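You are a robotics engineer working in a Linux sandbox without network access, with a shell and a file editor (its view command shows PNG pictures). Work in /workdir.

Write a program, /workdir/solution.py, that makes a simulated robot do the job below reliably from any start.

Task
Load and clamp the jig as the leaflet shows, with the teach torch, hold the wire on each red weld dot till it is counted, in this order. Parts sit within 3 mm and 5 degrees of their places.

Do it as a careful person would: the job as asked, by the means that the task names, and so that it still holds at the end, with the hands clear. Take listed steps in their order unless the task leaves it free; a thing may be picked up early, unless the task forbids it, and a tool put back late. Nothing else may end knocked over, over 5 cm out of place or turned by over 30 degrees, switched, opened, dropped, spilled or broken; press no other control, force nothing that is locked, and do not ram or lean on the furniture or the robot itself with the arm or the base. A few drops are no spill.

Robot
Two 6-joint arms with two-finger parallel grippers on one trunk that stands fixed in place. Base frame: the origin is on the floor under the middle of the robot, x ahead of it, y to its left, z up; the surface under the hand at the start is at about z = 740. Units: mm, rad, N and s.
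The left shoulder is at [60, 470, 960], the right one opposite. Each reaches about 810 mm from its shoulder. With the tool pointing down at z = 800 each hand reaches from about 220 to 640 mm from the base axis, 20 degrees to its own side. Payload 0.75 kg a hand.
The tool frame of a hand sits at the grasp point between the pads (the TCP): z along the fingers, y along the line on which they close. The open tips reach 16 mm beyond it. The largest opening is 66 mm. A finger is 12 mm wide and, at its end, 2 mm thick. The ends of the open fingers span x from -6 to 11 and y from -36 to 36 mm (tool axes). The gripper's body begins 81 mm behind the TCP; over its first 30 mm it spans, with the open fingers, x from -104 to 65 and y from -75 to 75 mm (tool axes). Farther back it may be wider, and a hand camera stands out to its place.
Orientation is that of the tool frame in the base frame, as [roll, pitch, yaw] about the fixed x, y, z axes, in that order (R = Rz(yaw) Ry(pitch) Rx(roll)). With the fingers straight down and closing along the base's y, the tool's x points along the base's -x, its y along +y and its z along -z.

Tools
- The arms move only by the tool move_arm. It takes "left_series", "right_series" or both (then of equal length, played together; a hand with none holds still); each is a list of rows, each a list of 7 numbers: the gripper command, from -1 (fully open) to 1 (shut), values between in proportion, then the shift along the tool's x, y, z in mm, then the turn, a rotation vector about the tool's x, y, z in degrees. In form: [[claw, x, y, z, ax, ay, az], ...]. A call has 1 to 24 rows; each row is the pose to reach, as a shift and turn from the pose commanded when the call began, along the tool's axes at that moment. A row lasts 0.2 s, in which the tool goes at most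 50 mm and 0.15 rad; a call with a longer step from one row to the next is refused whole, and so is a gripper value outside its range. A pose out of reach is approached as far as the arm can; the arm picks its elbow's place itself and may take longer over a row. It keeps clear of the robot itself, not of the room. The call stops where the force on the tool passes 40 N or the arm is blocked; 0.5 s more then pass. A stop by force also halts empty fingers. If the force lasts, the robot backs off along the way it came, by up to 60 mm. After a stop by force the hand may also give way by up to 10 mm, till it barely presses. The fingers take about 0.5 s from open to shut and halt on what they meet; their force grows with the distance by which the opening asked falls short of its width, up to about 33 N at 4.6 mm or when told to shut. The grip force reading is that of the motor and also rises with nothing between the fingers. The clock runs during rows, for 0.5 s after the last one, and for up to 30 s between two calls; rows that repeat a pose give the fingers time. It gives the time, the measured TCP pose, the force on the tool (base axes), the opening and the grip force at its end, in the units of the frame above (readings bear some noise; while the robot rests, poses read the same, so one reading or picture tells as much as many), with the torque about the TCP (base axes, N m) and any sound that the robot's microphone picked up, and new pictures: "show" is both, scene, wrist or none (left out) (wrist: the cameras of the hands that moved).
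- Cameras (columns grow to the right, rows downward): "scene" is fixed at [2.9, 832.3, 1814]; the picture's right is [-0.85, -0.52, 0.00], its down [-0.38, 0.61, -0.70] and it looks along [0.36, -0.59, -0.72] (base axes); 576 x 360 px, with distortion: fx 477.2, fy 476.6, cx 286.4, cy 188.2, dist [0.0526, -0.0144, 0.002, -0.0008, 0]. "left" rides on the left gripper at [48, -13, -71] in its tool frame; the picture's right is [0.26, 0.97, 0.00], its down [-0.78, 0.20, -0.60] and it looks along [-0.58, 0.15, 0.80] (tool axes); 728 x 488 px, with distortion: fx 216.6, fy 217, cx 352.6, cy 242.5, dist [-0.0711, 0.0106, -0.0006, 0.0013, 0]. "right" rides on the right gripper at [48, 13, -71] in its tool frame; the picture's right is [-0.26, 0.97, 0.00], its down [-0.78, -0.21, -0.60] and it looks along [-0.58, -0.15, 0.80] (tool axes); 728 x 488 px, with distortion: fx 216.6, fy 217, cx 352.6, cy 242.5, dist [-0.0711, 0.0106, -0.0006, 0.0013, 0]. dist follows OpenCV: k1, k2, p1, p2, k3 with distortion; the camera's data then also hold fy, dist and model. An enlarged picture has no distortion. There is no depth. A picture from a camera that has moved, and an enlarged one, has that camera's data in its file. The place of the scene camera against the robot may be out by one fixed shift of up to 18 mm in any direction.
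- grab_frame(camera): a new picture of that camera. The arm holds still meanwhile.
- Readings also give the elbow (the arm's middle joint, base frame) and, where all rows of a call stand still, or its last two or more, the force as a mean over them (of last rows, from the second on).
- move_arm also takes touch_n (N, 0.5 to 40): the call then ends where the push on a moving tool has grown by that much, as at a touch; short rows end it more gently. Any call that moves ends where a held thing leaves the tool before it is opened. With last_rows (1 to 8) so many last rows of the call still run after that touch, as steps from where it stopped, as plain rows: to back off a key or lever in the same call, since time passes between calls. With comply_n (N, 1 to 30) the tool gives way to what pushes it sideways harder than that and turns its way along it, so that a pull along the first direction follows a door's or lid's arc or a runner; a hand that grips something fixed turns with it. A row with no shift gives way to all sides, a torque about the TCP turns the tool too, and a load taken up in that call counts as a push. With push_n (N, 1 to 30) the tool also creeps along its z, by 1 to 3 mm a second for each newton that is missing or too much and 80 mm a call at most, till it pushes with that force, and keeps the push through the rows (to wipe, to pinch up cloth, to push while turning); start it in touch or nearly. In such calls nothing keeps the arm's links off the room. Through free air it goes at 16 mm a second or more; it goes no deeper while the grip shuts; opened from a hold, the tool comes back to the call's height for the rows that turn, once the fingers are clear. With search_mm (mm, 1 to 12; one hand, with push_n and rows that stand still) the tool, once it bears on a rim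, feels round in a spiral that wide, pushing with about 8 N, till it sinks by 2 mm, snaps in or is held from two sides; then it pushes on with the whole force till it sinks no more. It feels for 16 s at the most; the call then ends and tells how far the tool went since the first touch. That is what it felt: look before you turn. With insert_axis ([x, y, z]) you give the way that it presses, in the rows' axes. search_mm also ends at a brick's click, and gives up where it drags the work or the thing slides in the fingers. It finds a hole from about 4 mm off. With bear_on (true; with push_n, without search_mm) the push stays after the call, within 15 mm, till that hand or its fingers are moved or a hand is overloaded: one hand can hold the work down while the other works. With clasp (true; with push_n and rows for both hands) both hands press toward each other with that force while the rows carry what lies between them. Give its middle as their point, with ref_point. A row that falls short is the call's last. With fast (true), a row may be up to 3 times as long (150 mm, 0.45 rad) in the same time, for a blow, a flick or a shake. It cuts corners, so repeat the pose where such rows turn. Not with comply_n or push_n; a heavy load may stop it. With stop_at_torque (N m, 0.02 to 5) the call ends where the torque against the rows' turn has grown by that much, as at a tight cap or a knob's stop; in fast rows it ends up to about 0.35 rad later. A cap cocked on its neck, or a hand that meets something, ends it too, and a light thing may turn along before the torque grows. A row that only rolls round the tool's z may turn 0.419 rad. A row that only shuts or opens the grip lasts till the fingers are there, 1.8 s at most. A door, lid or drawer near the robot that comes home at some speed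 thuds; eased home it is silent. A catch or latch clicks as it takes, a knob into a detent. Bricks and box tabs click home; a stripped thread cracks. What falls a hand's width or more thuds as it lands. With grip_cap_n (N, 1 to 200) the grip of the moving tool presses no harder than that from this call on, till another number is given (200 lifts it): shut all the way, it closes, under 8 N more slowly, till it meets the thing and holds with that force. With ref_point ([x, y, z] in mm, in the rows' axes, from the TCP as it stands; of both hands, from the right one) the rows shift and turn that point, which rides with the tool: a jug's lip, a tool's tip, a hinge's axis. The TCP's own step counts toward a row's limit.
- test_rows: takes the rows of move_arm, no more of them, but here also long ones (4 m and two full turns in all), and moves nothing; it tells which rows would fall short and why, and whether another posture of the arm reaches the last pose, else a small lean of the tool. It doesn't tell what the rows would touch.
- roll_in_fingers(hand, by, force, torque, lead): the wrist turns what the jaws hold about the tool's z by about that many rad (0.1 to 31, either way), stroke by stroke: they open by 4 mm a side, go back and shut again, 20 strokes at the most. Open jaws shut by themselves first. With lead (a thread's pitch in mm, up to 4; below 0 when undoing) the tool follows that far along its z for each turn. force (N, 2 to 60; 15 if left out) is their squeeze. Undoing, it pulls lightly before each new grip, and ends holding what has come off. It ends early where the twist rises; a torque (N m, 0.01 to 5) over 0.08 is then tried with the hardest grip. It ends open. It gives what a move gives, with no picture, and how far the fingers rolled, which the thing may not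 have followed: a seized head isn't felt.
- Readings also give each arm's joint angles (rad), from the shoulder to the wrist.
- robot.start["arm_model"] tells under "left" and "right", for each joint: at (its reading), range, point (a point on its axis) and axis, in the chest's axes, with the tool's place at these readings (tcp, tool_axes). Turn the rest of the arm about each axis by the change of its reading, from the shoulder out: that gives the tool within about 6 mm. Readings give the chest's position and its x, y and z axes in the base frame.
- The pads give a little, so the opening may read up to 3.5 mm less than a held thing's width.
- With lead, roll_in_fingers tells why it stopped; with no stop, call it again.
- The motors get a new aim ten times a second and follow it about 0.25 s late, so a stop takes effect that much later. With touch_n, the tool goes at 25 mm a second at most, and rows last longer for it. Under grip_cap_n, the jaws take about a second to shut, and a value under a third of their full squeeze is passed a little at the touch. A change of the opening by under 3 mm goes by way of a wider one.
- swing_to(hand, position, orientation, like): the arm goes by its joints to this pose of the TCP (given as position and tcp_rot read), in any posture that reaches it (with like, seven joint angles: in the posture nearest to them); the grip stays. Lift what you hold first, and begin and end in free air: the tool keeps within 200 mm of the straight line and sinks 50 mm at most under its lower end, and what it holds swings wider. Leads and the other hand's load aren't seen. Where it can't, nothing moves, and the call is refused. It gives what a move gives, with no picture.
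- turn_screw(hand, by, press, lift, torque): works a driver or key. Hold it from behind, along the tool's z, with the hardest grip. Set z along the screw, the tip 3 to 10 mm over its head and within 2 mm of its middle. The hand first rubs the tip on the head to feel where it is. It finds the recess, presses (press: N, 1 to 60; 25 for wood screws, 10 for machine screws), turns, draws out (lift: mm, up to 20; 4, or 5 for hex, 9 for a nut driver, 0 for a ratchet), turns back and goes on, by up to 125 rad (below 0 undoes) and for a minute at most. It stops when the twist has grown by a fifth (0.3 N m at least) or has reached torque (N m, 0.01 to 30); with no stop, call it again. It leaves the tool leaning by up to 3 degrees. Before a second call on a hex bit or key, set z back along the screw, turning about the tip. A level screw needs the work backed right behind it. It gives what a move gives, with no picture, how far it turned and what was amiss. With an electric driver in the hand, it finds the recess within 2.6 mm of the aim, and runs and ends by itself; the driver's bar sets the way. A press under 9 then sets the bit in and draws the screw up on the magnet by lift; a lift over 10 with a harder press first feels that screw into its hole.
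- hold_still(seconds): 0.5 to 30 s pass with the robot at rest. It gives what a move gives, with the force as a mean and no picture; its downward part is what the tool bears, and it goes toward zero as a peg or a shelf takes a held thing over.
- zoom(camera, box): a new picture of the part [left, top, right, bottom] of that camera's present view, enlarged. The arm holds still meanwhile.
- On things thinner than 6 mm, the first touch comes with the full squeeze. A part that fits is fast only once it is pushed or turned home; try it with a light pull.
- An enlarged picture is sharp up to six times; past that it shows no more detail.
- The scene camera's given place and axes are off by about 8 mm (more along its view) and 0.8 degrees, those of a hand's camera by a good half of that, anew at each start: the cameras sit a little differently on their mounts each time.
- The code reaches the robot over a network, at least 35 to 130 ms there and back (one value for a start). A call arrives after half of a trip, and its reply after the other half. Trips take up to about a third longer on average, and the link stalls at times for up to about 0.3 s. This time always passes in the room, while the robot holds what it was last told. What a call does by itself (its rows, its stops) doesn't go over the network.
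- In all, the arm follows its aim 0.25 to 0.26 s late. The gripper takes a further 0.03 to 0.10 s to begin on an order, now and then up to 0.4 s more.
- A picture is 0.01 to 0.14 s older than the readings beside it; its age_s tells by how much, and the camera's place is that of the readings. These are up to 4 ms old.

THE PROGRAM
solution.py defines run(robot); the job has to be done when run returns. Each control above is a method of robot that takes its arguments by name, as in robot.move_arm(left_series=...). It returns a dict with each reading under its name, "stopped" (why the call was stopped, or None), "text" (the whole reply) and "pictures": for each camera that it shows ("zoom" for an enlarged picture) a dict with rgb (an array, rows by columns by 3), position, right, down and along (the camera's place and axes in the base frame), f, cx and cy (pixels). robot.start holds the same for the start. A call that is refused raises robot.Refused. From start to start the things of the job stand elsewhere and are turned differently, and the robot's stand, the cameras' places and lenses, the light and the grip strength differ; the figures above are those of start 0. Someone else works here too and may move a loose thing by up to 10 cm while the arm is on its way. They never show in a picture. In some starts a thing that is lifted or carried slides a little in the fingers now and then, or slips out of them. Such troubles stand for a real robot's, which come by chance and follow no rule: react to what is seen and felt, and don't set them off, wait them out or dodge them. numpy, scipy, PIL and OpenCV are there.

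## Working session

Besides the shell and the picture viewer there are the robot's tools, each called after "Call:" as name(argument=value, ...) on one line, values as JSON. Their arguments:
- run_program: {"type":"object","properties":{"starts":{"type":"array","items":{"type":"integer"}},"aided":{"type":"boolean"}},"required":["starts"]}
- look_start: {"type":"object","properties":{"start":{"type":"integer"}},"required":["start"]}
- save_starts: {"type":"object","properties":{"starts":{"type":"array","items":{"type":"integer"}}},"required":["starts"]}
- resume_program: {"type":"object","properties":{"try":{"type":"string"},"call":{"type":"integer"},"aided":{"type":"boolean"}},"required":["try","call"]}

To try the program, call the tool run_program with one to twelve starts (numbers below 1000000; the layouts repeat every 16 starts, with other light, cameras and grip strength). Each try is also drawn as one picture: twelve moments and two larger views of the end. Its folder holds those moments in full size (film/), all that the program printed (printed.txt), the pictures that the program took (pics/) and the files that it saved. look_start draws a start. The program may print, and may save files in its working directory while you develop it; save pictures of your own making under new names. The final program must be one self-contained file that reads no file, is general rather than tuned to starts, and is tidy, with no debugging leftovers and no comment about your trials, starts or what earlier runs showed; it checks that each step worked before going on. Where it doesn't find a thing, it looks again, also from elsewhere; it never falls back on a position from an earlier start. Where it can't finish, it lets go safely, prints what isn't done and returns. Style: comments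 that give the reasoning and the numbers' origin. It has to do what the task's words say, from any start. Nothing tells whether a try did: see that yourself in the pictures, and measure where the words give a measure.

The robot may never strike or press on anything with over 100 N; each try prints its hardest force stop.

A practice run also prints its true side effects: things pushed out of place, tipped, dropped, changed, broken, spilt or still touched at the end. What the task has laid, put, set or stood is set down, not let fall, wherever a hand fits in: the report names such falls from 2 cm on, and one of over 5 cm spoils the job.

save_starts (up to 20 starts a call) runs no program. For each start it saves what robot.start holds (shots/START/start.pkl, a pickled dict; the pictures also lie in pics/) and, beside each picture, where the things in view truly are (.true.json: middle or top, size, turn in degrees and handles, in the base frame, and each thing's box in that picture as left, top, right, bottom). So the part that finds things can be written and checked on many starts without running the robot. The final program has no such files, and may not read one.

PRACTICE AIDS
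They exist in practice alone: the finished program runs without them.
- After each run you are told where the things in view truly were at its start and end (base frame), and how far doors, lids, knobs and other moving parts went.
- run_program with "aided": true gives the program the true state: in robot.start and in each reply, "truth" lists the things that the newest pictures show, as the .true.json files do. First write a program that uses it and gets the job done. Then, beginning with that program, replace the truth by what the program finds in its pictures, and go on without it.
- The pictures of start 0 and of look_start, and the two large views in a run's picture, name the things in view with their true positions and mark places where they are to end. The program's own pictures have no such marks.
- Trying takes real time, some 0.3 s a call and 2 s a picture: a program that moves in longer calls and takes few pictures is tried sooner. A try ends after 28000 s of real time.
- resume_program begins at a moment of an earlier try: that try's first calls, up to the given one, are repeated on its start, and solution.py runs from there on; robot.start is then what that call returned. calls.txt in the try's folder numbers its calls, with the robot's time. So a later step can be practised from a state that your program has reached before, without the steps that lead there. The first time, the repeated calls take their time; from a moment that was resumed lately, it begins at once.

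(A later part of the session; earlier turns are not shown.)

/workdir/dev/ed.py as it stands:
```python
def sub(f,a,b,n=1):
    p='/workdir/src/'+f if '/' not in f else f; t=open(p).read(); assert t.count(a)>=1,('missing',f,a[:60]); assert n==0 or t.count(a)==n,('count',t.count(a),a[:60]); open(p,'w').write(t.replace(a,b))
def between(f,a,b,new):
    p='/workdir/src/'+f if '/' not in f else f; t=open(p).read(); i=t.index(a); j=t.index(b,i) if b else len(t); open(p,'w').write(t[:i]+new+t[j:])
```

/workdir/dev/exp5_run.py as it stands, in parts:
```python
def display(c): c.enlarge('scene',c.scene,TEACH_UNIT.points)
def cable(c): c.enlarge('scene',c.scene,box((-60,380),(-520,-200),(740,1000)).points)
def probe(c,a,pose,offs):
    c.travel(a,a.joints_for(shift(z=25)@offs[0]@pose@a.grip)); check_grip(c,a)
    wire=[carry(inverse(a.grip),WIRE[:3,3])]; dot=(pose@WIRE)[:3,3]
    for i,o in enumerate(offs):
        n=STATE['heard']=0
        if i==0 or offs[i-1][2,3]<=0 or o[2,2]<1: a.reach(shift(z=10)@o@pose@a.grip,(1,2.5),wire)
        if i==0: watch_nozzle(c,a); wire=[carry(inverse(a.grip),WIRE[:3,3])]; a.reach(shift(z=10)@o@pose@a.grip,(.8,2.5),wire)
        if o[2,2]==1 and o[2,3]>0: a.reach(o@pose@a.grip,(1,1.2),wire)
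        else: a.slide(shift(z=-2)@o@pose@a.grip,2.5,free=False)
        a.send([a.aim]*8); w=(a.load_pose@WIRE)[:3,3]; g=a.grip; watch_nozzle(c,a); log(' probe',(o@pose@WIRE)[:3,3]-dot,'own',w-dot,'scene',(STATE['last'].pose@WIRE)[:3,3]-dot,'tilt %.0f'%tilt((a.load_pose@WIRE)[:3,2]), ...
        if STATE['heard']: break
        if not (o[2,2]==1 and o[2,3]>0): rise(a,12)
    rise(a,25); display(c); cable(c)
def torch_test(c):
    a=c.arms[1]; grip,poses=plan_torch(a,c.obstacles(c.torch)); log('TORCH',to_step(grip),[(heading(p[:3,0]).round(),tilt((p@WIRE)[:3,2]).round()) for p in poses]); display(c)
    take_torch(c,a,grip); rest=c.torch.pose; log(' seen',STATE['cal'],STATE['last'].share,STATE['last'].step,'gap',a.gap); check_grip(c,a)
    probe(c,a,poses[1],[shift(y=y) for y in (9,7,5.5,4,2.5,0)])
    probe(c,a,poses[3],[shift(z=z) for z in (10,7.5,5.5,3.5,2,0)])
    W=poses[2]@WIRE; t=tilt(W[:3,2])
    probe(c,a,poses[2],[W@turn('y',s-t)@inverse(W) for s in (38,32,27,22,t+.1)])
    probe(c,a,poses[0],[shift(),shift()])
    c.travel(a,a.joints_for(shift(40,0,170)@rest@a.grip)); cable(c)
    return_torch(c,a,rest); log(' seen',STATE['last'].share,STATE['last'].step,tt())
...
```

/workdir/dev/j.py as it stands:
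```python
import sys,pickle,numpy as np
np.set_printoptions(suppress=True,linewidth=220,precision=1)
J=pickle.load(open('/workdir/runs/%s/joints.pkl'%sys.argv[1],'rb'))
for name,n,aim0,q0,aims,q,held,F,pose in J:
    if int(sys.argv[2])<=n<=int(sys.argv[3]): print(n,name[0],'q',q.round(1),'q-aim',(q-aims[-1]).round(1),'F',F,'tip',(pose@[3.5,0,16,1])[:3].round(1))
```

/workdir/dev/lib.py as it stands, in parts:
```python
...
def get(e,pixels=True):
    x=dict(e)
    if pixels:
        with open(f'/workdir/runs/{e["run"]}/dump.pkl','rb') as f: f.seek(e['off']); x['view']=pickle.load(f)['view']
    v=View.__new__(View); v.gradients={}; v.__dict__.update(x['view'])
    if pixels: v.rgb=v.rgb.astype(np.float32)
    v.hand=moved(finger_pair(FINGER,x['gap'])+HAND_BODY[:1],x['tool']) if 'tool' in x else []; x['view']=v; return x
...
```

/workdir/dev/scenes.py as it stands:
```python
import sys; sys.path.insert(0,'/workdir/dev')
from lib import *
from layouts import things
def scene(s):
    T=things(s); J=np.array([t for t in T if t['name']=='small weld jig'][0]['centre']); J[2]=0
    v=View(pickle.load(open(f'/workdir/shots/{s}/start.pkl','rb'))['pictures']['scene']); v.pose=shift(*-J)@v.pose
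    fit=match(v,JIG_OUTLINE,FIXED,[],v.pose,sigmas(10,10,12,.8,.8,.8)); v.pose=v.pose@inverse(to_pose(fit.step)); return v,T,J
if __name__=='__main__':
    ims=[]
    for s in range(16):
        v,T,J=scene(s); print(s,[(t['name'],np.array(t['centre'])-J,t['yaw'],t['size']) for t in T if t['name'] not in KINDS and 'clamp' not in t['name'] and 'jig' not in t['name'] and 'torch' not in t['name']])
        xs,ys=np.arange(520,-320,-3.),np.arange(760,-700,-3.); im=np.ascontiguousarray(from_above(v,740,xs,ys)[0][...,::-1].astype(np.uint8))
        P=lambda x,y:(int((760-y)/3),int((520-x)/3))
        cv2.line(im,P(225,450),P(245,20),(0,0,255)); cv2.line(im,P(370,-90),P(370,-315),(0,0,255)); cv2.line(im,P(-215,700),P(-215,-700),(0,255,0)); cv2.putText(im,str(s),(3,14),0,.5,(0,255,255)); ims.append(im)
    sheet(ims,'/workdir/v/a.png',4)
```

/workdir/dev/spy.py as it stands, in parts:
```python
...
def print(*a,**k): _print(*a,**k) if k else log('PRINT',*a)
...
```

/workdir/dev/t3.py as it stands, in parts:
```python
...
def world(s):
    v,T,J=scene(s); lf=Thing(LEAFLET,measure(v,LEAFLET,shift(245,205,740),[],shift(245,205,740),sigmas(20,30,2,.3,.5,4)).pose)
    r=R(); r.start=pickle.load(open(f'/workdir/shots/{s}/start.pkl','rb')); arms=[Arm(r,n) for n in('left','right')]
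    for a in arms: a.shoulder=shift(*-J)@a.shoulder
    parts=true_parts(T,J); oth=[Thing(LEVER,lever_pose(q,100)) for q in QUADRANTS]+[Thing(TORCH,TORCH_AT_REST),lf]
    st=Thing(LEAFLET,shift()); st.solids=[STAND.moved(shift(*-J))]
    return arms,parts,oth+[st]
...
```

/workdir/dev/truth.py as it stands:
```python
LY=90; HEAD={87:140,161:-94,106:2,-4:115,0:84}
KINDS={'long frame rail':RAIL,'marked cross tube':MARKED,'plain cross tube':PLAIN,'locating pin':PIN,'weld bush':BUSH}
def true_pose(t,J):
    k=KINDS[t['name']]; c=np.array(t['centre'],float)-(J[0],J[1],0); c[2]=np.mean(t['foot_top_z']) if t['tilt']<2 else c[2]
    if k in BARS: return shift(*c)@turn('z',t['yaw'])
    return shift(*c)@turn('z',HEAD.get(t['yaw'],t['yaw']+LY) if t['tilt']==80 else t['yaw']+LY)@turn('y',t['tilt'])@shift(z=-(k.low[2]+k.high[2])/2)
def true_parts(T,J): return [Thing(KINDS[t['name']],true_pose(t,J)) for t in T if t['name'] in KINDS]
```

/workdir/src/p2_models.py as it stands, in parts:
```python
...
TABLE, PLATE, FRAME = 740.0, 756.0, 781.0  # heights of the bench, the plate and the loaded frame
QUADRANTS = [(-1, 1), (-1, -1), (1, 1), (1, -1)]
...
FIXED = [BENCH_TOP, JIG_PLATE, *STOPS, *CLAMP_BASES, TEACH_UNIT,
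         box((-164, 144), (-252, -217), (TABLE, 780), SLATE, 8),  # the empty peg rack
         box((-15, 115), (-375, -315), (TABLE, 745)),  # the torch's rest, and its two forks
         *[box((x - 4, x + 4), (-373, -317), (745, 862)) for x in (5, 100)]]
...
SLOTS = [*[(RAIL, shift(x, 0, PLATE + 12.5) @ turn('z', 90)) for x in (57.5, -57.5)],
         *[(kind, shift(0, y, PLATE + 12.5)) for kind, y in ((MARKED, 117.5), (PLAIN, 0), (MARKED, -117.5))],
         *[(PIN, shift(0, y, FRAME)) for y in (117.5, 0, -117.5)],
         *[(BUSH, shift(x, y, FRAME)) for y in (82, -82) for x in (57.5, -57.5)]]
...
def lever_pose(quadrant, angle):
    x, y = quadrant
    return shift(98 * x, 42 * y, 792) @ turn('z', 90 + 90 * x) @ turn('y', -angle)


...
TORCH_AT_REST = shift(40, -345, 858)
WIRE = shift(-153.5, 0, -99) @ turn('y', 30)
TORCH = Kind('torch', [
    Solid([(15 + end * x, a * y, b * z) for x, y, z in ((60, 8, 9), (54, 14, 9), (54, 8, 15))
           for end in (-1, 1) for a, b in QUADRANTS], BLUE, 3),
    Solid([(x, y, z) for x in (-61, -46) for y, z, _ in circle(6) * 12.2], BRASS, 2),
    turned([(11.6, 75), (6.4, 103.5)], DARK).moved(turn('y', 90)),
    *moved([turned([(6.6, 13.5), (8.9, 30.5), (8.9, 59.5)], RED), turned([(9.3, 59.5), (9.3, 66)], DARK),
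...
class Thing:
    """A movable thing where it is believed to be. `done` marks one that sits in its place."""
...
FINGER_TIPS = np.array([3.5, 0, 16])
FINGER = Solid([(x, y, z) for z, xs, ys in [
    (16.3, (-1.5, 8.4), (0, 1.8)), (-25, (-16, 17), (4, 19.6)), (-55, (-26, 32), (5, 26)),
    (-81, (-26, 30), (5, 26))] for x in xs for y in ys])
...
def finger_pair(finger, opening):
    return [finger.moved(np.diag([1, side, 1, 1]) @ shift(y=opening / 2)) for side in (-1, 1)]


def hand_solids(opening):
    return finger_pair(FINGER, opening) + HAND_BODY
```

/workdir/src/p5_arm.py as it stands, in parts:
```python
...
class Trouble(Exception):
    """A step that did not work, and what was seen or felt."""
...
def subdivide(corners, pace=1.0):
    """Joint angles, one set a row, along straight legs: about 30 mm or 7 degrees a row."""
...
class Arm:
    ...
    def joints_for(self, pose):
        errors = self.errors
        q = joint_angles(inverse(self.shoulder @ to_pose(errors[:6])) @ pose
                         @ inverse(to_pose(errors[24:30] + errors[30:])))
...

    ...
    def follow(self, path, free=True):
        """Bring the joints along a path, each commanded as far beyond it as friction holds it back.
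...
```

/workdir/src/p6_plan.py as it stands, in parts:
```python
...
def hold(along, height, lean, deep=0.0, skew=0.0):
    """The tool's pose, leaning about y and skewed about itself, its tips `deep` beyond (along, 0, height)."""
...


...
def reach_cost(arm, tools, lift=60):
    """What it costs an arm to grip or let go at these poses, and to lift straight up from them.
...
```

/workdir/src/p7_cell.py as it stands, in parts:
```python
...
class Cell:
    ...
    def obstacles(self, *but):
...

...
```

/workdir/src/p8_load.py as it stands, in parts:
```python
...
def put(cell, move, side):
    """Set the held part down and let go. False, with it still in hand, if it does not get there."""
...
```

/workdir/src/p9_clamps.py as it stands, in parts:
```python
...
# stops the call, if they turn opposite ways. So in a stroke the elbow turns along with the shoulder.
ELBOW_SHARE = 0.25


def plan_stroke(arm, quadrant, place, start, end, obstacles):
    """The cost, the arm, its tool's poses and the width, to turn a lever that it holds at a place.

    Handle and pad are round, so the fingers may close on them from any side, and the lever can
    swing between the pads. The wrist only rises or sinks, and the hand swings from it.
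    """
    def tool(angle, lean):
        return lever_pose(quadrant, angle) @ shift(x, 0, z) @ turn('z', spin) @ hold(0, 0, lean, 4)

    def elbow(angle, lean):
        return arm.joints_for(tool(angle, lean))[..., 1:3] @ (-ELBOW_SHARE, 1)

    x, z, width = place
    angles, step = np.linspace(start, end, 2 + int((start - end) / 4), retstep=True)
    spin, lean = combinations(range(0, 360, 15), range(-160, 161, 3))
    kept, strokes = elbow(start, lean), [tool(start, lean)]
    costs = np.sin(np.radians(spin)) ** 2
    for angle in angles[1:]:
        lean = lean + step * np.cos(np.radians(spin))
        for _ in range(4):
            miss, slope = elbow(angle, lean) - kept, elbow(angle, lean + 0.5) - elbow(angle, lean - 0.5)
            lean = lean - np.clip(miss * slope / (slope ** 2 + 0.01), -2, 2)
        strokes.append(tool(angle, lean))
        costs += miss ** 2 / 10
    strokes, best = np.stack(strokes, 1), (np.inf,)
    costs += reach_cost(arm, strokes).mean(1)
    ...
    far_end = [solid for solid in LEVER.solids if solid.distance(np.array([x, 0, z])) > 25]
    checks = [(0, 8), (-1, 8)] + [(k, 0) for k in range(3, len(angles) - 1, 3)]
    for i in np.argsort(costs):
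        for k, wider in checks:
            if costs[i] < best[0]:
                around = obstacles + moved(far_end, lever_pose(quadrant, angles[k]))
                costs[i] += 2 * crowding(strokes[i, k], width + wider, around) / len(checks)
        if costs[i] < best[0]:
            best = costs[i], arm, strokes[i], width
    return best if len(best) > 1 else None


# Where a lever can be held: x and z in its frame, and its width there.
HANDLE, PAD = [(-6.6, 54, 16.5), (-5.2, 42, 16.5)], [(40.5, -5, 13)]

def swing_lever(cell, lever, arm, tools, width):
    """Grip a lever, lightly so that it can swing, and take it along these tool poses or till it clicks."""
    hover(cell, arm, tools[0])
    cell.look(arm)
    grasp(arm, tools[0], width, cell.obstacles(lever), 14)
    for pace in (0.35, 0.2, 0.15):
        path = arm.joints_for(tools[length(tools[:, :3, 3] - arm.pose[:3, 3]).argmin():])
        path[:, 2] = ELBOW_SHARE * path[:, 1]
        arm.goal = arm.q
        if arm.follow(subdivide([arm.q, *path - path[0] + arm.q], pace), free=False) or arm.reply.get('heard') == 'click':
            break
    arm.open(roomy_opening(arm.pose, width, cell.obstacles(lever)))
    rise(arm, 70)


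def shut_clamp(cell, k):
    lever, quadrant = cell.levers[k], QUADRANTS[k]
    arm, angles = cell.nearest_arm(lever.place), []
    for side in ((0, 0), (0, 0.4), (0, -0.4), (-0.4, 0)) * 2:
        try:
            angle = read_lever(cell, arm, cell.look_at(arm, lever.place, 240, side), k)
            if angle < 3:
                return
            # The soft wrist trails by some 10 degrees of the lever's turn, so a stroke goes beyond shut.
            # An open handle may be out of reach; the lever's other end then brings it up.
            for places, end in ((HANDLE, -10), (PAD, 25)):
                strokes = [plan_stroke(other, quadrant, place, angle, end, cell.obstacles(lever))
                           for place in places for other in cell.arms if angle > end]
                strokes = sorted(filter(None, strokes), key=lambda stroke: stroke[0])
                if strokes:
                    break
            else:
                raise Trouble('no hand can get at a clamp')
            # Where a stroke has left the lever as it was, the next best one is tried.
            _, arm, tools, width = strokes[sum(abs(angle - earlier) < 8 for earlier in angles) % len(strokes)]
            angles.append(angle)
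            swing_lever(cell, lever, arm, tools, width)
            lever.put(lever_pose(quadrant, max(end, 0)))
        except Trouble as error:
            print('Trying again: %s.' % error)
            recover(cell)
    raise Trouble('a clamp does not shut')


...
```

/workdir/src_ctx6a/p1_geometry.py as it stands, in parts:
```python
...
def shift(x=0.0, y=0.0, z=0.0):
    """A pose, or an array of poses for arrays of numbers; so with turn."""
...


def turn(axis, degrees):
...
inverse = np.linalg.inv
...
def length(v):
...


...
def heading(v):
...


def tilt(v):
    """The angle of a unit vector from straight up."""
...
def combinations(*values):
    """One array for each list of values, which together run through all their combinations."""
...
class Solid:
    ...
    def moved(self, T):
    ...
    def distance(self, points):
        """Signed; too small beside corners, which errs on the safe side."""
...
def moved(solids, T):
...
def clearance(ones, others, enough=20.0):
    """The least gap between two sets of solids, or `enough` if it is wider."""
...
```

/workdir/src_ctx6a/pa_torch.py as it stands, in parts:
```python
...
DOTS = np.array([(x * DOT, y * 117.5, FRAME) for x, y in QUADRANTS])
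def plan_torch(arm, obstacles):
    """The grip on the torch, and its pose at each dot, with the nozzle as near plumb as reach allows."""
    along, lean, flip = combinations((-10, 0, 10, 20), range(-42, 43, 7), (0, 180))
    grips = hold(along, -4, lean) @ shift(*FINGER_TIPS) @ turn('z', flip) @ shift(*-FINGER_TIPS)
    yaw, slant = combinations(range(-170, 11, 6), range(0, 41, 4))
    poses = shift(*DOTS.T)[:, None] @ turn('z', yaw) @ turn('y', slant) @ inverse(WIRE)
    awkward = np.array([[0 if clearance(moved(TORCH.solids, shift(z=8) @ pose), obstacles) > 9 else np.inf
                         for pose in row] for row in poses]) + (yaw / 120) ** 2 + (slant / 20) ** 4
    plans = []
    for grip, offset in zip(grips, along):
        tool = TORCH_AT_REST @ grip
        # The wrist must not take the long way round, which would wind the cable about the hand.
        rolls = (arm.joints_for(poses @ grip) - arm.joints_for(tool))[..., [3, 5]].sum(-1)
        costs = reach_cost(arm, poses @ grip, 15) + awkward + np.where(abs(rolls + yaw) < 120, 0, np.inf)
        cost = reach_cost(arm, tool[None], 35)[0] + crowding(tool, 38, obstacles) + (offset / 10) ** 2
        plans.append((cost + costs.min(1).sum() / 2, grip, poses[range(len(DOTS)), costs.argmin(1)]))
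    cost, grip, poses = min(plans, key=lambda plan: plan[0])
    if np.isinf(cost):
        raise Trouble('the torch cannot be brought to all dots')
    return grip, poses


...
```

```bash
cd /workdir/dev; export OMP_NUM_THREADS=1 OPENBLAS_NUM_THREADS=1; cat > t4b.py <<'E'
from t3 import *
for s in map(int,sys.argv[1:]):
    arms,parts,oth=world(s); parts=[Thing(k,p) for k,p in SLOTS]; print('layout',s)
    for k in np.argsort([-min(length(a.shoulder[:3,3]-l.place) for a in arms) for l in oth[:4]]):
        obs=FIXED+sum([t.solids for t in parts+oth if t is not oth[k]],[]); out=[]
        for places,angle,end in ((HANDLE,100,-10),(PAD,100,25),(HANDLE,38,-10)):
            S=sorted(filter(None,[plan_stroke(a,QUADRANTS[k],p,angle,end,obs) for p in places for a in arms]),key=lambda x:x[0])
            if not S: out.append('none'); continue
            c,a,T,w=S[0]; q=a.joints_for(T); out.append('%s%s%d c%.1f s%.0f>%.0f e%.0f'%(a.name[0],'H' if end<0 else 'P',angle,c,q[0,1],q[-1,1],q[-1,2]))
            if end<0 and angle==100 and q[-1,2]>62: break
        print(' ',QUADRANTS[k],' | '.join(out))
        oth[k].put(lever_pose(QUADRANTS[k],0))
E
python3 t4b.py 0 1 4 5 6 > /tmp/a & python3 t4b.py 7 10 11 15 >/tmp/b; wait; cat /tmp/a /tmp/b; python3 j.py 014_start16 58 64;  python3 j.py 014_start16 76 81
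```

```text
layout 0
  (1, 1) none | lP100 c2.2 s59>55 e54 | lH38 c2.5 s59>57 e52
  (1, -1) rH100 c5.7 s63>56 e44 | rP100 c0.6 s50>51 e60 | rH38 c0.8 s51>49 e60
  (-1, 1) lH100 c0.1 s49>43 e64
  (-1, -1) rH100 c0.1 s37>30 e87
layout 1
  (1, 1) rH100 c5.2 s63>54 e47 | rP100 c0.6 s49>50 e63 | rH38 c0.9 s53>50 e60
  (1, -1) rH100 c1.6 s54>48 e59 | rP100 c0.2 s46>48 e63 | rH38 c0.4 s49>46 e62
  (-1, 1) rH100 c0.1 s34>27 e93
  (-1, -1) rH100 c0.1 s26>19 e107
layout 4
  (1, 1) rH100 c3.3 s60>53 e50 | rP100 c0.5 s49>49 e62 | rH38 c0.7 s50>48 e61
  (1, -1) rH100 c1.4 s53>46 e60 | rP100 c0.1 s46>47 e63 | rH38 c0.2 s47>45 e63
  (-1, 1) rH100 c0.1 s35>28 e91
  (-1, -1) rH100 c0.1 s26>18 e108
layout 5
  (1, 1) rH100 c3.2 s60>52 e51 | rP100 c0.5 s49>50 e61 | rH38 c0.6 s50>48 e60
  (1, -1) rH100 c1.1 s53>47 e58 | rP100 c0.0 s45>47 e64 | rH38 c0.2 s46>44 e64
  (-1, 1) rH100 c0.1 s37>31 e86
  (-1, -1) rH100 c0.1 s27>19 e106
layout 6
  (1, 1) none | rP100 c2.0 s58>55 e55 | rH38 c3.2 s60>57 e52
  (1, -1) none | rP100 c0.7 s51>51 e61 | rH38 c1.0 s53>50 e58
  (-1, 1) rH100 c0.1 s47>41 e68
  (-1, -1) rH100 c0.1 s36>29 e90
layout 7
  (1, -1) none | lP100 c1.5 s55>53 e59 | lH38 c2.0 s57>54 e56
  (1, 1) lH100 c3.0 s59>52 e52 | lP100 c0.4 s49>50 e60 | lH38 c0.7 s49>47 e62
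  (-1, -1) lH100 c0.1 s46>40 e69
  (-1, 1) lH100 c0.1 s34>28 e92
layout 10
  (1, -1) lH100 c2.0 s57>50 e55 | lP100 c0.3 s48>49 e62 | lH38 c0.5 s48>47 e62
  (1, 1) lH100 c0.9 s52>46 e60 | lP100 c0.0 s44>46 e65 | lH38 c0.1 s47>45 e62
  (-1, -1) lH100 c0.1 s35>28 e92
  (-1, 1) lH100 c0.1 s25>17 e110
layout 11
  (1, 1) rH100 c0.9 s53>45 e59 | rP100 c0.1 s46>48 e62 | rH38 c0.2 s47>45 e62
  (1, -1) rH100 c0.7 s52>46 e59 | rP100 c0.0 s42>44 e69 | rH38 c0.1 s45>43 e65
  (-1, 1) rH100 c0.1 s24>16 e111
  (-1, -1) rH100 c0.2 s17>8 e123
layout 15
  (1, 1) rH100 c0.6 s52>44 e62 | rP100 c0.0 s44>46 e64 | rH38 c0.1 s46>44 e65
  (1, -1) rH100 c0.3 s50>45 e61 | rP100 c0.0 s37>39 e78 | rH38 c0.0 s45>44 e63
  (-1, 1) rH100 c0.1 s25>17 e109
  (-1, -1) rH100 c0.2 s17>7 e124
58 r q [ 43.1  62.3  47.5 -39.   44.1  65.4] q-aim [0.1 0.3 0.6 0.3 0.1 0.1] F [-13.3, -12.5, 5.1] tip [141.6 -42.4 776.6]
59 r q [ 43.2  62.4  47.5 -39.1  44.   65.5] q-aim [ 0.2  0.4  0.6  0.2 -0.   0.2] F [-13.8, -12.9, 5.6] tip [141.  -41.7 775.5]
60 r q [ 43.2  62.6  47.2 -39.1  44.3  65.6] q-aim [0.2 0.6 0.3 0.2 0.3 0.3] F [-12.9, -11.6, 5.3] tip [141.1 -41.7 775.4]
61 r q [ 43.2  62.4  46.9 -38.7  44.8  65.4] q-aim [ -0.2   9.7   1.9 -16.7 -15.2  13.3] F [6.4, 5.5, -0.6] tip [141.3 -41.7 778.1]
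62 r q [ 43.2  62.3  46.8 -37.7  45.4  64.6] q-aim [ -0.2   9.5   2.2 -16.1 -15.1  12.6] F [9.0, 10.7, 1.8] tip [139.1 -41.4 778.4]
63 r q [ 43.1  62.3  46.3 -37.1  45.9  63.6] q-aim [ -0.2   9.9   1.8 -16.5 -15.2  12.6] F [6.2, 5.9, -1.6] tip [139.4 -41.7 780.1]
64 r q [ 43.1  62.4  45.8 -37.   46.6  63.4] q-aim [ 0.   0.1 -0.5  0.1  0.7 -0.2] F [-4.7, -5.0, 0.9] tip [139.6 -42.6 781. ]
76 r q [  43.3   62.3   47.6  -37.9   45.2 -114.5] q-aim [-0.2 -0.8 -0.5  0.2  0.4 -0.4] F [-4.0, -4.7, 5.9] tip [141.2 -42.5 777.2]
77 r q [  43.4   62.4   47.4  -38.    45.1 -114.7] q-aim [-0.2 -0.6 -0.7  0.2  0.3 -0.6] F [3.3, 3.1, 4.0] tip [141.5 -41.4 776.9]
78 r q [  43.4   62.4   47.5  -38.2   45.  -114.5] q-aim [-0.1 -0.6 -0.7 -0.   0.2 -0.4] F [2.8, 1.8, 5.7] tip [141.6 -41.4 776.9]
79 r q [  43.4   61.8   45.8  -32.6   49.4 -119.9] q-aim [ -0.2   7.8   0.9 -11.9 -11.6   8.4] F [5.9, 7.1, 1.2] tip [131.8 -41.6 782.8]
80 r q [  43.1   57.2   44.4  -22.8   57.8 -128.7] q-aim [-0.5  3.5  1.1 -7.8 -7.2  4.8] F [-6.1, -5.4, 0.7] tip [111.1 -39.3 822. ]
81 r q [  43.1   56.5   43.9  -18.7   61.8 -130.9] q-aim [-0.2  1.6  0.6 -0.7 -0.5  0.6] F [-1.7, -3.5, -7.4] tip [ 95.7 -39.1 824. ]
```

```bash
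cd /workdir/dev; export OMP_NUM_THREADS=1 OPENBLAS_NUM_THREADS=1; cp -r ../src ../src_ctx7a; cat > /tmp/e.py <<'E'
import sys; sys.path.insert(0,'/workdir/dev')
from ed import *
f='p9_clamps.py'
sub(f,'''def plan_stroke(arm, quadrant, place, start, end, obstacles):
    """The cost, the arm, its tool's poses and the width, to turn a lever that it holds at a place.
''','''# Where a lever can be held (x and z in its frame), its width there, and the angle to take it to.
# The soft wrist trails by some 10 degrees of the lever's turn, so the handle is taken beyond shut.
HANDLE, PAD = [(-6.6, 54, 16.5, -10), (-5.2, 42, 16.5, -10)], [(40.5, -5, 13, 25)]


def plan_stroke(arm, quadrant, place, start, obstacles):
    """The cost, the arm, its tool's poses and the place, to turn a lever that it holds at that place.
''')
sub(f,"    x, z, width = place\n","    x, z, width, end = place\n")
sub(f,"    costs = np.sin(np.radians(spin)) ** 2\n","    costs = np.sin(np.radians(spin)) ** 2 + 0.3 * (end > 0)\n")
sub(f,"best = costs[i], arm, strokes[i], width","best = costs[i], arm, strokes[i], place")
between(f,"# Where a lever can be held: x and z in its frame, and its width there.","def swing_lever","")
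sub(f,'''        if arm.follow(subdivide([arm.q, *path - path[0] + arm.q], pace), free=False) or arm.reply.get('heard') == 'click':
''','''        if (arm.follow(subdivide([arm.q, *path - path[0] + arm.q], pace), free=False)
                or arm.reply.get('heard') or 'left the tool' in arm.reply['stopped']):
''')
between(f,"            # The soft wrist trails by some 10 degrees of the lever's turn, so a stroke","        except Trouble as error:",'''            # An open handle may be at the end of the arm's reach; the pad then brings it up.
            strokes = [plan_stroke(other, quadrant, place, angle, cell.obstacles(lever))
                       for place in (HANDLE + PAD if angle > 60 else HANDLE) for other in cell.arms]
            strokes = sorted(filter(None, strokes), key=lambda stroke: stroke[0])
            if not strokes:
                raise Trouble('no hand can get at a clamp')
            # Where a stroke has left the lever as it was, the next best one is tried.
            _, arm, tools, (_, _, width, end) = strokes[sum(abs(angle - old) < 8 for old in angles) % len(strokes)]
            angles.append(angle)
            swing_lever(cell, lever, arm, tools, width)
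            lever.put(lever_pose(quadrant, max(end, 0)))
''')
sub(f,"ELBOW_SHARE = 0.25\n\n\n","ELBOW_SHARE = 0.25\n")
E
python3 /tmp/e.py; cat > t6.py <<'E'
from t3 import *
arms,parts,oth=world(0); parts=[Thing(k,p) for k,p in SLOTS]; arm=arms[1]
for k in range(4): oth[k].put(lever_pose(QUADRANTS[k],0))
obs=FIXED+sum([t.solids for t in parts+oth if t is not oth[4]],[])
g=hold(0,-4,21); body=[s for s in TORCH.solids if s.distance(WIRE[:3,3])>5]
for d in range(4):
  print(DOTS[d])
  for sl in (36,42,46,50):
    o=[]
    for yaw in range(-170,11,15):
        p=shift(*DOTS[d])@turn('z',yaw)@turn('y',sl)@inverse(WIRE)
        o.append('%d:%.0f/%.0f'%(yaw,clearance(moved(body,p)+moved(hand_solids(28),p@g),obs),reach_cost(arm,(p@g)[None],15)[0]))
    print(' ',sl,*o)
E
python3 t6.py
```

```text
[-40.5 117.5 781. ]
  36 -170:7/0 -155:7/0 -140:3/0 -125:1/inf -110:-11/0 -95:6/0 -80:6/0 -65:6/5 -50:-13/inf -35:-0/inf -20:-1/inf -5:5/inf 10:5/inf
  42 -170:5/1 -155:6/1 -140:2/2 -125:-5/inf -110:-14/2 -95:5/1 -80:6/1 -65:5/3 -50:-14/inf -35:-2/inf -20:-3/inf -5:1/inf 10:2/inf
  46 -170:2/1 -155:5/1 -140:2/3 -125:-6/inf -110:-14/3 -95:5/1 -80:-2/1 -65:4/2 -50:-14/inf -35:-2/inf -20:-1/inf -5:-8/inf 10:-7/inf
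  50 -170:-6/1 -155:-6/1 -140:2/4 -125:-6/inf -110:-14/4 -95:1/1 -80:-14/1 -65:-7/2 -50:-12/inf -35:-3/inf -20:-0/inf -5:-26/inf 10:-24/inf
[ -40.5 -117.5  781. ]
  36 -170:7/1 -155:7/4 -140:6/inf -125:6/4 -110:6/1 -95:6/0 -80:-10/0 -65:6/0 -50:6/1 -35:6/inf -20:6/inf -5:5/inf 10:5/inf
  42 -170:5/2 -155:6/8 -140:5/inf -125:5/8 -110:5/2 -95:5/1 -80:-8/1 -65:5/1 -50:4/2 -35:5/inf -20:3/inf -5:1/inf 10:2/inf
  46 -170:2/3 -155:5/inf -140:4/inf -125:4/inf -110:4/2 -95:4/1 -80:-8/1 -65:4/1 -50:4/4 -35:4/inf -20:2/inf -5:-1/inf 10:-1/inf
  50 -170:-6/3 -155:-6/inf -140:2/inf -125:3/inf -110:3/3 -95:4/1 -80:-8/1 -65:-4/1 -50:-6/9 -35:3/inf -20:-0/inf -5:-4/inf 10:-3/inf
[ 40.5 117.5 781. ]
  36 -170:5/0 -155:-9/0 -140:6/0 -125:5/5 -110:6/0 -95:7/0 -80:6/6 -65:-9/inf -50:0/inf -35:7/inf -20:7/inf -5:-31/inf 10:-30/inf
  42 -170:2/1 -155:-14/1 -140:4/2 -125:3/3 -110:5/1 -95:6/1 -80:5/2 -65:-13/inf -50:-6/inf -35:6/inf -20:6/inf -5:-42/inf 10:-41/inf
  46 -170:-1/1 -155:-14/1 -140:-7/4 -125:-8/6 -110:4/1 -95:2/1 -80:4/2 -65:-12/inf -50:-6/inf -35:5/inf -20:-0/inf -5:-46/inf 10:-49/inf
  50 -170:-3/1 -155:-14/1 -140:-10/6 -125:-9/inf -110:1/2 -95:-4/1 -80:3/1 -65:-11/inf -50:-6/inf -35:4/inf -20:-11/inf -5:-46/inf 10:-54/inf
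[  40.5 -117.5  781. ]
  36 -170:5/0 -155:6/2 -140:6/3 -125:6/1 -110:6/0 -95:-3/0 -80:1/0 -65:5/4 -50:6/inf -35:6/inf -20:7/inf -5:7/inf 10:7/inf
  42 -170:2/1 -155:5/7 -140:5/inf -125:5/2 -110:1/1 -95:-3/1 -80:0/1 -65:2/5 -50:5/inf -35:5/inf -20:-3/inf -5:-14/inf 10:3/inf
  46 -170:-1/2 -155:3/9 -140:4/inf -125:4/3 -110:-3/1 -95:-6/1 -80:-8/1 -65:-8/9 -50:4/inf -35:5/inf -20:-16/inf -5:-22/inf 10:4/inf
  50 -170:-3/2 -155:1/8 -140:3/14 -125:3/3 -110:-4/1 -95:-6/1 -80:-10/1 -65:-9/inf -50:3/inf -35:4/inf -20:-22/inf -5:-36/inf 10:4/inf
```

```bash
cd /workdir/dev; export OMP_NUM_THREADS=1 OPENBLAS_NUM_THREADS=1; cat > /tmp/e.py <<'E'
import sys; sys.path.insert(0,'/workdir/dev')
from ed import *
f='pa_torch.py'
between(f,"    along, lean, flip = comb","    plans = []",'''    along, lean = combinations((-10, 0, 10, 20), range(-21, 43, 7))
    grips, body = hold(along, -4, lean), TORCH.solids + moved(finger_pair(FINGER, 28), hold(5, -4, 0))
    yaw, slant = combinations(range(-170, 11, 6), range(0, 43, 3))
    poses = shift(*DOTS.T)[:, None] @ turn('z', yaw) @ turn('y', slant) @ inverse(WIRE)
    tall = [solid for solid in obstacles if solid.high[2] > FRAME + 5]
    gaps = np.array([[clearance(moved(body, pose), tall) for pose in row] for row in poses])
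    awkward = np.where(gaps > 6, (1 - gaps / 20) * 3, np.inf) + (yaw / 120) ** 2 + (slant / 20) ** 4
''')
f='/workdir/dev/exp5_run.py'
between(f,"    probe(c,a,poses[1],[shift(y","    probe(c,a,poses[0]",'''    P=shift(*DOTS[1])@turn('z',-100)@turn('y',25)@inverse(WIRE); W=P@WIRE
    probe(c,a,P,[W@turn('y',s-25)@inverse(W) for s in (49,43,37,32,26,15)])
    probe(c,a,poses[3],[shift(y=y) for y in (9,7,5.5,4,2.5,0)])
    probe(c,a,poses[2],[shift(z=z) for z in (10,7.5,5.5,3.5,2,0)])
''')
sub(f,"        if STATE['heard']: break\n","        display(c)\n        if STATE['heard']: break\n")
E
python3 /tmp/e.py; cat > t5.py <<'E'
from t3 import *
for s in map(int,sys.argv[1:]):
    arms,parts,oth=world(s); parts=[Thing(k,p) for k,p in SLOTS]; arm=arms[1]; t0=time.time()
    for k in range(4): oth[k].put(lever_pose(QUADRANTS[k],0))
    obs=FIXED+sum([t.solids for t in parts+oth if t is not oth[4]],[])
    g,P=plan_torch(arm,obs); G=g@shift(*FINGER_TIPS)
    print(s,G[0,3].round(),np.degrees(np.arctan2(-G[0,2],-G[2,2])).round(),arm.joints_for(TORCH_AT_REST@g)[1:3].round(),*['%.0f/%.0f%s'%(heading(p[:3,0]),tilt((p@WIRE)[:3,2]),arm.joints_for(p@g)[1:].round()) for p in P],round(time.time()-t0))
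E
python3 t5.py 0 1 4 5 6 7 10 11 15; cat mock.py | head -70
```

```text
0 0.0 21.0 [46. 58.] -104/15[ 38.  59.   3.  78. 153.] -26/0[34. 60. -8. 81. 61.] -110/21[ 43.  53.   6.  73. 152.] -80/9[ 35.  60.   0.  84. 103.] 2
1 0.0 7.0 [44. 59.] -98/12[ 37.  59.  -8.  92. 136.] -2/3[27. 76. -8. 60. 25.] -122/18[ 41.  54.  -2.  89. 156.] -86/9[ 37.  59. -14.  86.  98.] 2
4 0.0 14.0 [38. 71.] -92/9[ 36.  60.  -5.  89. 136.] -2/3[26. 76. -7. 67. 30.] -116/15[ 37.  59.  -0.  84. 156.] -38/0[ 35.  59. -14.  78.  62.] 2
5 0.0 21.0 [34. 80.] -80/9[ 35.  60.   0.  84. 128.] -2/3[26. 74. -4. 75. 36.] -110/12[ 36.  60.   1.  81. 155.] -26/0[34. 59. -7. 81. 54.] 1
6 0.0 7.0 [43. 60.] -110/21[ 40.  58.  -1.  85. 154.] -8/3[ 36.  60. -13.  69.  41.] -116/27[ 47.  48.   2.  82. 154.] -104/12[ 37.  60.  -9.  90. 125.] 2
7 0.0 14.0 [45. 57.] -104/30[ 46.  53.   6.  69. 156.] -74/9[ 35.  60.  -6.  87. 114.] -110/36[ 51.  47.   8.  63. 156.] -110/12[ 37.  58.  -2.  88. 147.] 2
10 0.0 21.0 [45. 60.] -98/30[ 46.  54.  10.  61. 152.] -68/9[ 34.  62.   0.  83. 112.] -110/33[ 50.  48.   7.  59. 163.] -92/12[ 36.  60.   2.  82. 131.] 2
11 0.0 14.0 [41. 66.] -44/6[ 36.  59. -10.  83.  80.] -2/3[19. 87. -4. 62. 18.] -98/9[ 35.  61.  -5.  88. 129.] -8/3[35. 60. -5. 73. 21.] 2
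15 0.0 21.0 [35. 79.] -44/6[35. 61. -3. 84. 84.] -2/3[17. 88. -3. 69. 24.] -86/6[ 34.  62.  -3.  86. 122.] -2/3[33. 63. -2. 79. 21.] 2
# crude kinematic mock, only to catch python errors. usage: mock.py layout mode [slip call numbers]
import sys,os; sys.path.insert(0,'/workdir/dev')
import lib as M, numpy as np, pickle, cv2
from lib import shift,turn,inverse,carry,Thing,length,Rotation
from t3 import world
class Mock:
    class Refused(Exception): pass
    def __init__(s,lay,slips=()):
        arms,s.parts,s.oth=world(lay); s.st=pickle.load(open(f'/workdir/shots/{lay}/start.pkl','rb')); s.J=M.SHOULDERS['left']@inverse(arms[0].shoulder); s.Ji=inverse(s.J)
        s.T={a.name:a.reading.copy() for a in arms}; s.gap={n:66. for n in s.T}; s.held={}; s.n=0; s.slips=slips; s.rng=np.random.default_rng(lay); s.carried=0; s.t=0
        s.mount={n:inverse(s.T[n])@M.View(s.st['pictures'][n]).pose for n in s.T}; s.start=s.rep(['left','right','scene'])
    def rep(s,cams=(),stopped=None):
        r=dict(stopped=stopped,text='',time=s.t,pictures={c:s.pic(c) for c in cams})
        for n,T in s.T.items(): r.update({n+'_position':T[:3,3].tolist(),n+'_tcp_rot':Rotation.from_matrix(T[:3,:3]).as_euler('xyz').tolist(),n+'_opening':s.gap[n],n+'_joint angles':[0]*7,n+'_contact_force':[0,0,0],n+'_grasp_force':0})
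        return r
    def pic(s,c,b=None):
        p=dict(s.st['pictures'][c]); P=M.View(p).pose if c=='scene' else s.T[c]@s.mount[c]
        p.update(position=P[:3,3],right=P[:3,0],down=P[:3,1],along=P[:3,2],dist=np.zeros(5)); h,w=p['rgb'].shape[:2]
        if b: k=w/(b[2]-b[0]); p.update(f=p['f']*k,fy=p['fy']*k,cx=(p['cx']-b[0])*k,cy=(p['cy']-b[1])*k)
        v=M.View(p); v.pose=s.Ji@P; u=np.stack(np.meshgrid(np.arange(w),np.arange(h)),-1); R=(np.dstack([(u-v.middle)/v.focal,np.ones((h,w))])@v.pose[:3,:3].T).astype(np.float32)
        Z=np.full((h,w),1e9,np.float32); im=np.full((h,w,3),70.,np.float32)
        col={M.BRASS:(200,150,30),M.DARK:(62,62,66),M.BLUE:(50,110,230),M.RED:(210,30,30),M.SLATE:(80,100,125)}
        it=[(x,None,(190,150,100) if x is M.BENCH_TOP else (80,100,125) if x in M.FIXED[-3:] else None) for x in M.FIXED]+[(x,t,None) for t in s.parts+s.oth for x in t.solids]
        if c!='scene': it+=[(x,None,(25,25,25)) for x in M.moved(M.finger_pair(M.FINGER,s.gap[c])+M.finger_pair(M.FINGER_END,s.gap[c]),s.Ji@s.T[c])]
        for x,t,k in it:
            front=carry(inverse(v.pose),x.points)[:,2]>5
            if not front.any(): continue
            px=v.project(x.points); lo,hi=(np.clip(px.min(0)-8,0,v.size).astype(int),np.clip(px.max(0)+9,0,v.size).astype(int)) if front.all() else ((0,0),v.size)
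            sl=np.s_[lo[1]:hi[1],lo[0]:hi[0]]; r=R[sl]
            if not r.size: continue
            rate=r@x.planes[:,:3].T.astype(np.float32)+1e-9; cr=-(x.planes@np.r_[v.eye,1]).astype(np.float32)/rate; en=np.where(rate<0,cr,-1e9); t0=en.max(-1); hit=(t0<np.where(rate>0,cr,1e9).min(-1))&(t0>0)&(t0<Z[sl])
            nz=x.planes[en.argmax(-1)[hit],2][:,None]; k=k or (col.get(tuple(x.outline[0,4])) if len(x.outline) else None)
            C=np.array(k)*(.55+.45*np.maximum(nz,0)**3) if k else np.array((110,88,65))+np.array((100,122,145))*np.maximum(nz,0)**3
            if t and t.kind in M.BARS+(M.BUSH,):
                L=carry(inverse(t.pose),v.eye+r[hit]*t0[hit,None]); X,Y,Zz=abs(L[:,0]),L[:,1],L[:,2]
                C[(np.hypot(X-82*(t.kind is M.RAIL),Y)<{M.RAIL:6.3,M.BUSH:3.8}.get(t.kind,5.3))&(abs(Zz)>11.9)]=35
                if t.kind is M.MARKED: C[(Zz>12.4)&((np.hypot(X-40.5,Y)<3.5)|(abs(X-33)<1)&(abs(Y)<9))]=(210,30,30)
            im[sl][hit]=C; Z[sl][hit]=t0[hit]
        p['rgb']=np.clip(cv2.GaussianBlur(im,(0,0),.7)+s.rng.normal(0,1.5,(h,w,1)),0,255).astype(np.uint8); return p
    def drop(s,n):
        t,_=s.held.pop(n)
        if t.kind in(M.LEVER,M.TORCH): return
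        near=[p for k,p in M.SLOTS if k is t.kind and M.distance_between(k,t.pose,p)<9]; t.put(near[0] if near else M.rested(t.kind,M.levelled(t.kind,t.pose))); return t
    def move_arm(s,show=None,**kw):
        n='left' if 'left_series' in kw else 'right'; rows=np.array(kw[n+'_series']); assert 1<=len(rows)<=24 and abs(rows[:,0]).max()<=1; s.t+=len(rows)*.2+.5
        P=[np.eye(4)]+[M.to_pose(r[1:]) for r in rows]
        for a,b in zip(P,P[1:]): d=M.to_step(inverse(a)@b); assert length(d[:3])<=50 and length(d[3:])<=8.59,d
        s.T[n]=s.T[n]@P[-1]; T=s.Ji@s.T[n]; o=33*(1-rows[-1,0]); stop=None
        if n in s.held:
            t,g=s.held[n]
            if t.kind is M.LEVER: q=M.QUADRANTS[s.oth.index(t)]; t.put(min(M.lever_pose(q,np.arange(101)),key=lambda L:length(carry(L,g)-carry(T,(3.5,0,12)))))
            else: t.put(T@g)
            s.carried+=len(rows)>12
            if o>0: s.drop(n)
            elif len(rows)>12 and s.carried in s.slips and t in s.parts: t.put(t.pose@turn('x',90)); s.drop(n); stop='the held thing left the tool'
        elif o==0 and s.gap[n]>0:
            c=carry(T,(3.5,0,12)); t,x=min(((t,x) for t in s.parts+s.oth for x in t.solids),key=lambda p:p[1].distance(c))
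            if x.distance(c)<1: s.held[n]=(t,carry(inverse(t.pose),c) if t.kind is M.LEVER else inverse(T)@t.pose); s.gap[n]=17 if t.kind is M.LEVER else (x.distance(c+np.outer(np.arange(-33,33,.5),T[:3,1]))<0).sum()/2
        if n not in s.held: s.gap[n]=o
        return s.rep([n] if show else [],stop)
    def swing_to(s,**kw): return s.rep()
    def hold_still(s,seconds): s.t+=seconds; return s.rep()
    def grab_frame(s,camera): return s.rep([camera])
    def zoom(s,camera,box): r=s.rep(); r['pictures']['zoom']=s.pic(camera,box); return r
if __name__=='__main__':
    d='/tmp/mock'+sys.argv[1]; os.makedirs(d,exist_ok=True); os.chdir(d); os.system('rm -f dump.pkl')
    r=Mock(int(sys.argv[1]),[int(x) for x in sys.argv[3:]]); G={'__name__':'sol'}; exec(compile(open('/workdir/solution.py').read(),'/workdir/solution.py','exec'),G)
    if 'L' not in sys.argv[2] and 'E' not in sys.argv[2]: r.parts=[Thing(k,p) for k,p in M.SLOTS]
    if 'STATE' in G: G['STATE']['mode']=sys.argv[2]
    G['run'](r); print('end',[min(round(M.distance_between(k,t.pose,p)) for t in r.parts if t.kind is k) for k,p in M.SLOTS],round(r.t))
```

```bash
cd /workdir/dev; export OMP_NUM_THREADS=1 OPENBLAS_NUM_THREADS=1; ./build exp5_run; timeout 550 python3 mock.py 0 CT 2>&1 | tail -3; ./lg /tmp/mock0 | cut -c1-160 | tail -32
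```

```text
end [0, 0, 0, 0, 0, 0, 0, 0, 0, 0, 0, 0] 413
114 lever (-1, -1) c(0.52 0.2) 0.0 0.95 []
114 TORCH [9 0 9.7 0 -159 0] [(-104.0, 15.0), (-26.0, 0.0), (-110.0, 21.0), (-80.0, 9.0)]
125 seen c(0.51 0.6) 0.8306825015171716 [.3 .2 -.4 0 0 .1] gap 28.0
127 grip c(0.54 0.3) 0.89/1 mv 0.4 [40.9 -344.8 897.6] 
131 grip c(- 0.0) 0.90/1 mv 0.0 [-71.2 -292.2 849.6] 
137 probe [0 0 0] own [0 0 -2] scene [.1 .1 -1.9] tilt 49 [0, 0, 0]
144 probe [0 0 0] own [0 0 -2] scene [0 -.1 -1.9] tilt 43 [0, 0, 0]
151 probe [0 0 0] own [0 0 -2] scene [-.3 .2 -1.5] tilt 37 [0, 0, 0]
158 probe [0 0 0] own [0 0 -2] scene [-.4 .2 -1.5] tilt 32 [0, 0, 0]
164 probe [0 0 0] own [0 0 -2] scene [-.5 .3 -1.3] tilt 26 [0, 0, 0]
170 probe [0 0 0] own [0 -.2 -2.1] scene [-.4 0 -1.4] tilt 15 [0, 0, 0]
178 grip c(- 0.0) 0.88/1 mv 0.8 [58.6 -215.1 953.3] 
184 probe [0 9 0] own [-.1 9 -2] scene [-.1 9 -2] tilt 9 [0, 0, 0]
190 probe [0 7 0] own [-.1 7 -2] scene [.1 6.5 -2.2] tilt 9 [0, 0, 0]
196 probe [0 5.5 0] own [-.1 5.5 -2] scene [.2 4.9 -2.4] tilt 9 [0, 0, 0]
202 probe [0 4 0] own [-.1 4 -2] scene [-.1 4 -1.9] tilt 9 [0, 0, 0]
208 probe [0 2.5 0] own [-.1 2.5 -2] scene [-.1 2.4 -2] tilt 9 [0, 0, 0]
214 probe [0 0 0] own [-.1 0 -2] scene [0 -.1 -2] tilt 9 [0, 0, 0]
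222 grip c(0.67 0.2) 0.89/1 mv 0.8 [-5.8 -10.2 937.5] 
229 probe [0 0 10] own [.1 -.1 9.9] scene [.2 -.3 9.8] tilt 21 [0, 0, 0]
233 probe [0 0 7.5] own [0 0 7.5] scene [.1 -.2 7.2] tilt 21 [0, 0, 0]
237 probe [0 0 5.5] own [.2 0 6] scene [.2 0 5.9] tilt 21 [0, 0, 0]
241 probe [0 0 3.5] own [0 -.1 3.5] scene [-.1 .1 3.6] tilt 21 [0, 0, 0]
245 probe [0 0 2] own [.2 0 2.4] scene [.1 0 2.4] tilt 21 [0, 0, 0]
249 probe [0 0 0] own [.1 -.1 -2.1] scene [.1 0 -1.9] tilt 21 [0, 0, 0]
257 grip c(0.61 0.1) 0.87/1 mv 0.5 [-70 -1.4 941.5] 
263 probe [0 0 0] own [.2 -.1 -2] scene [.1 0 -1.9] tilt 15 [0, 0, 0]
269 probe [0 0 0] own [.2 -.1 -2] scene [.1 0 -1.9] tilt 15 [0, 0, 0]
280 grip c(0.52 0.1) 0.89/1 mv 0.5 [40.1 -344.6 892.6] 
285 seen 0.8381335981124148 [.3 .3 -3.3 -.2 .1 0] 
287 END 412.60000000000036 [35 4] 68.268086026
```

Call:
resume_program(try="013_start16", call=492, aided=true)

```text
start 16: the program ran to its end; ended at 1363 s after 339 calls; force stops 0; side effects: none; picture: runs/015_start16/film.png
truly, at the start (base frame, mm): long frame rail middle [646.0, 216.0, 752.0], turned -90.0 degrees; long frame rail middle [463.0, 341.0, 752.0], turned -78.0 degrees; marked cross tube middle [348.0, 248.0, 752.0], turned 48.0 degrees; plain cross tube middle [373.0, 371.0, 752.0], turned 76.0 degrees; marked cross tube middle [570.0, 405.0, 752.0], turned -43.0 degrees; weld bush middle [405.0, -86.0, 774.0], turned 90.0 degrees; weld bush middle [453.0, -456.0, 758.0], turned 53.0 degrees; weld bush middle [427.0, -127.0, 774.0], turned -12.0 degrees; weld bush middle [310.0, -319.0, 758.0], turned 92.0 degrees; locating pin middle [517.0, -456.0, 769.0], turned -117.0 degrees; locating pin middle [511.0, -237.0, 769.0], turned -41.0 degrees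; teach torch middle [495.0, -385.0, 816.0], turned -180.0 degrees; small weld jig middle [480.0, -40.0, 770.0], turned -90.0 degrees; first jig toggle clamp middle [358.0, 2.0, 795.0], turned to 100.0 degrees (shut 0.0, open 100.0); second jig toggle clamp middle [358.0, -82.0, 795.0], turned to 100.0 degrees (shut 0.0, open 100.0); third jig toggle clamp middle [602.0, 2.0, 795.0], turned to 100.0 degrees (shut 0.0, open 100.0)
truly, at the end (base frame, mm): long frame rail middle [538.0, -39.0, 768.0], turned -90.0 degrees; long frame rail middle [423.0, -40.0, 768.0], turned -90.0 degrees; marked cross tube middle [480.0, 77.0, 768.0], turned -180.0 degrees; plain cross tube middle [481.0, -40.0, 768.0], turned -180.0 degrees; marked cross tube middle [481.0, -157.0, 768.0], turned -180.0 degrees; weld bush middle [423.0, 42.0, 775.0], turned -45.0 degrees; weld bush middle [423.0, -122.0, 775.0], turned 109.0 degrees; weld bush middle [537.0, 43.0, 775.0], turned 60.0 degrees; weld bush middle [538.0, -121.0, 775.0], turned -91.0 degrees; locating pin middle [480.0, -157.0, 773.0], turned 58.0 degrees; locating pin middle [480.0, -40.0, 773.0], turned 27.0 degrees; locating pin middle [480.0, 77.0, 773.0], turned 100.0 degrees; teach torch middle [496.0, -384.0, 817.0], turned 180.0 degrees; small weld jig middle [480.0, -40.0, 770.0], turned -90.0 degrees; second jig toggle clamp middle [389.0, -82.0, 815.0], turned to -0.0 degrees (shut 0.0, open 100.0); first jig toggle clamp middle [389.0, 2.0, 815.0], turned to -0.0 degrees (shut 0.0, open 100.0)
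truly, parts that move: first jig toggle clamp turns from 0 (shut) to 100 (open) degrees: 100 at the start, -0 to 100 on the way, -0 at the end; second jig toggle clamp turns from 0 (shut) to 100 (open) degrees: 100 at the start, -0 to 100 on the way, -0 at the end; third jig toggle clamp turns from 0 (shut) to 100 (open) degrees: 100 at the start, 0.2 to 100 on the way, 0.2 at the end; fourth jig toggle clamp turns from 0 (shut) to 100 (open) degrees: 100 at the start, -0 to 100 on the way, -0 at the end
```

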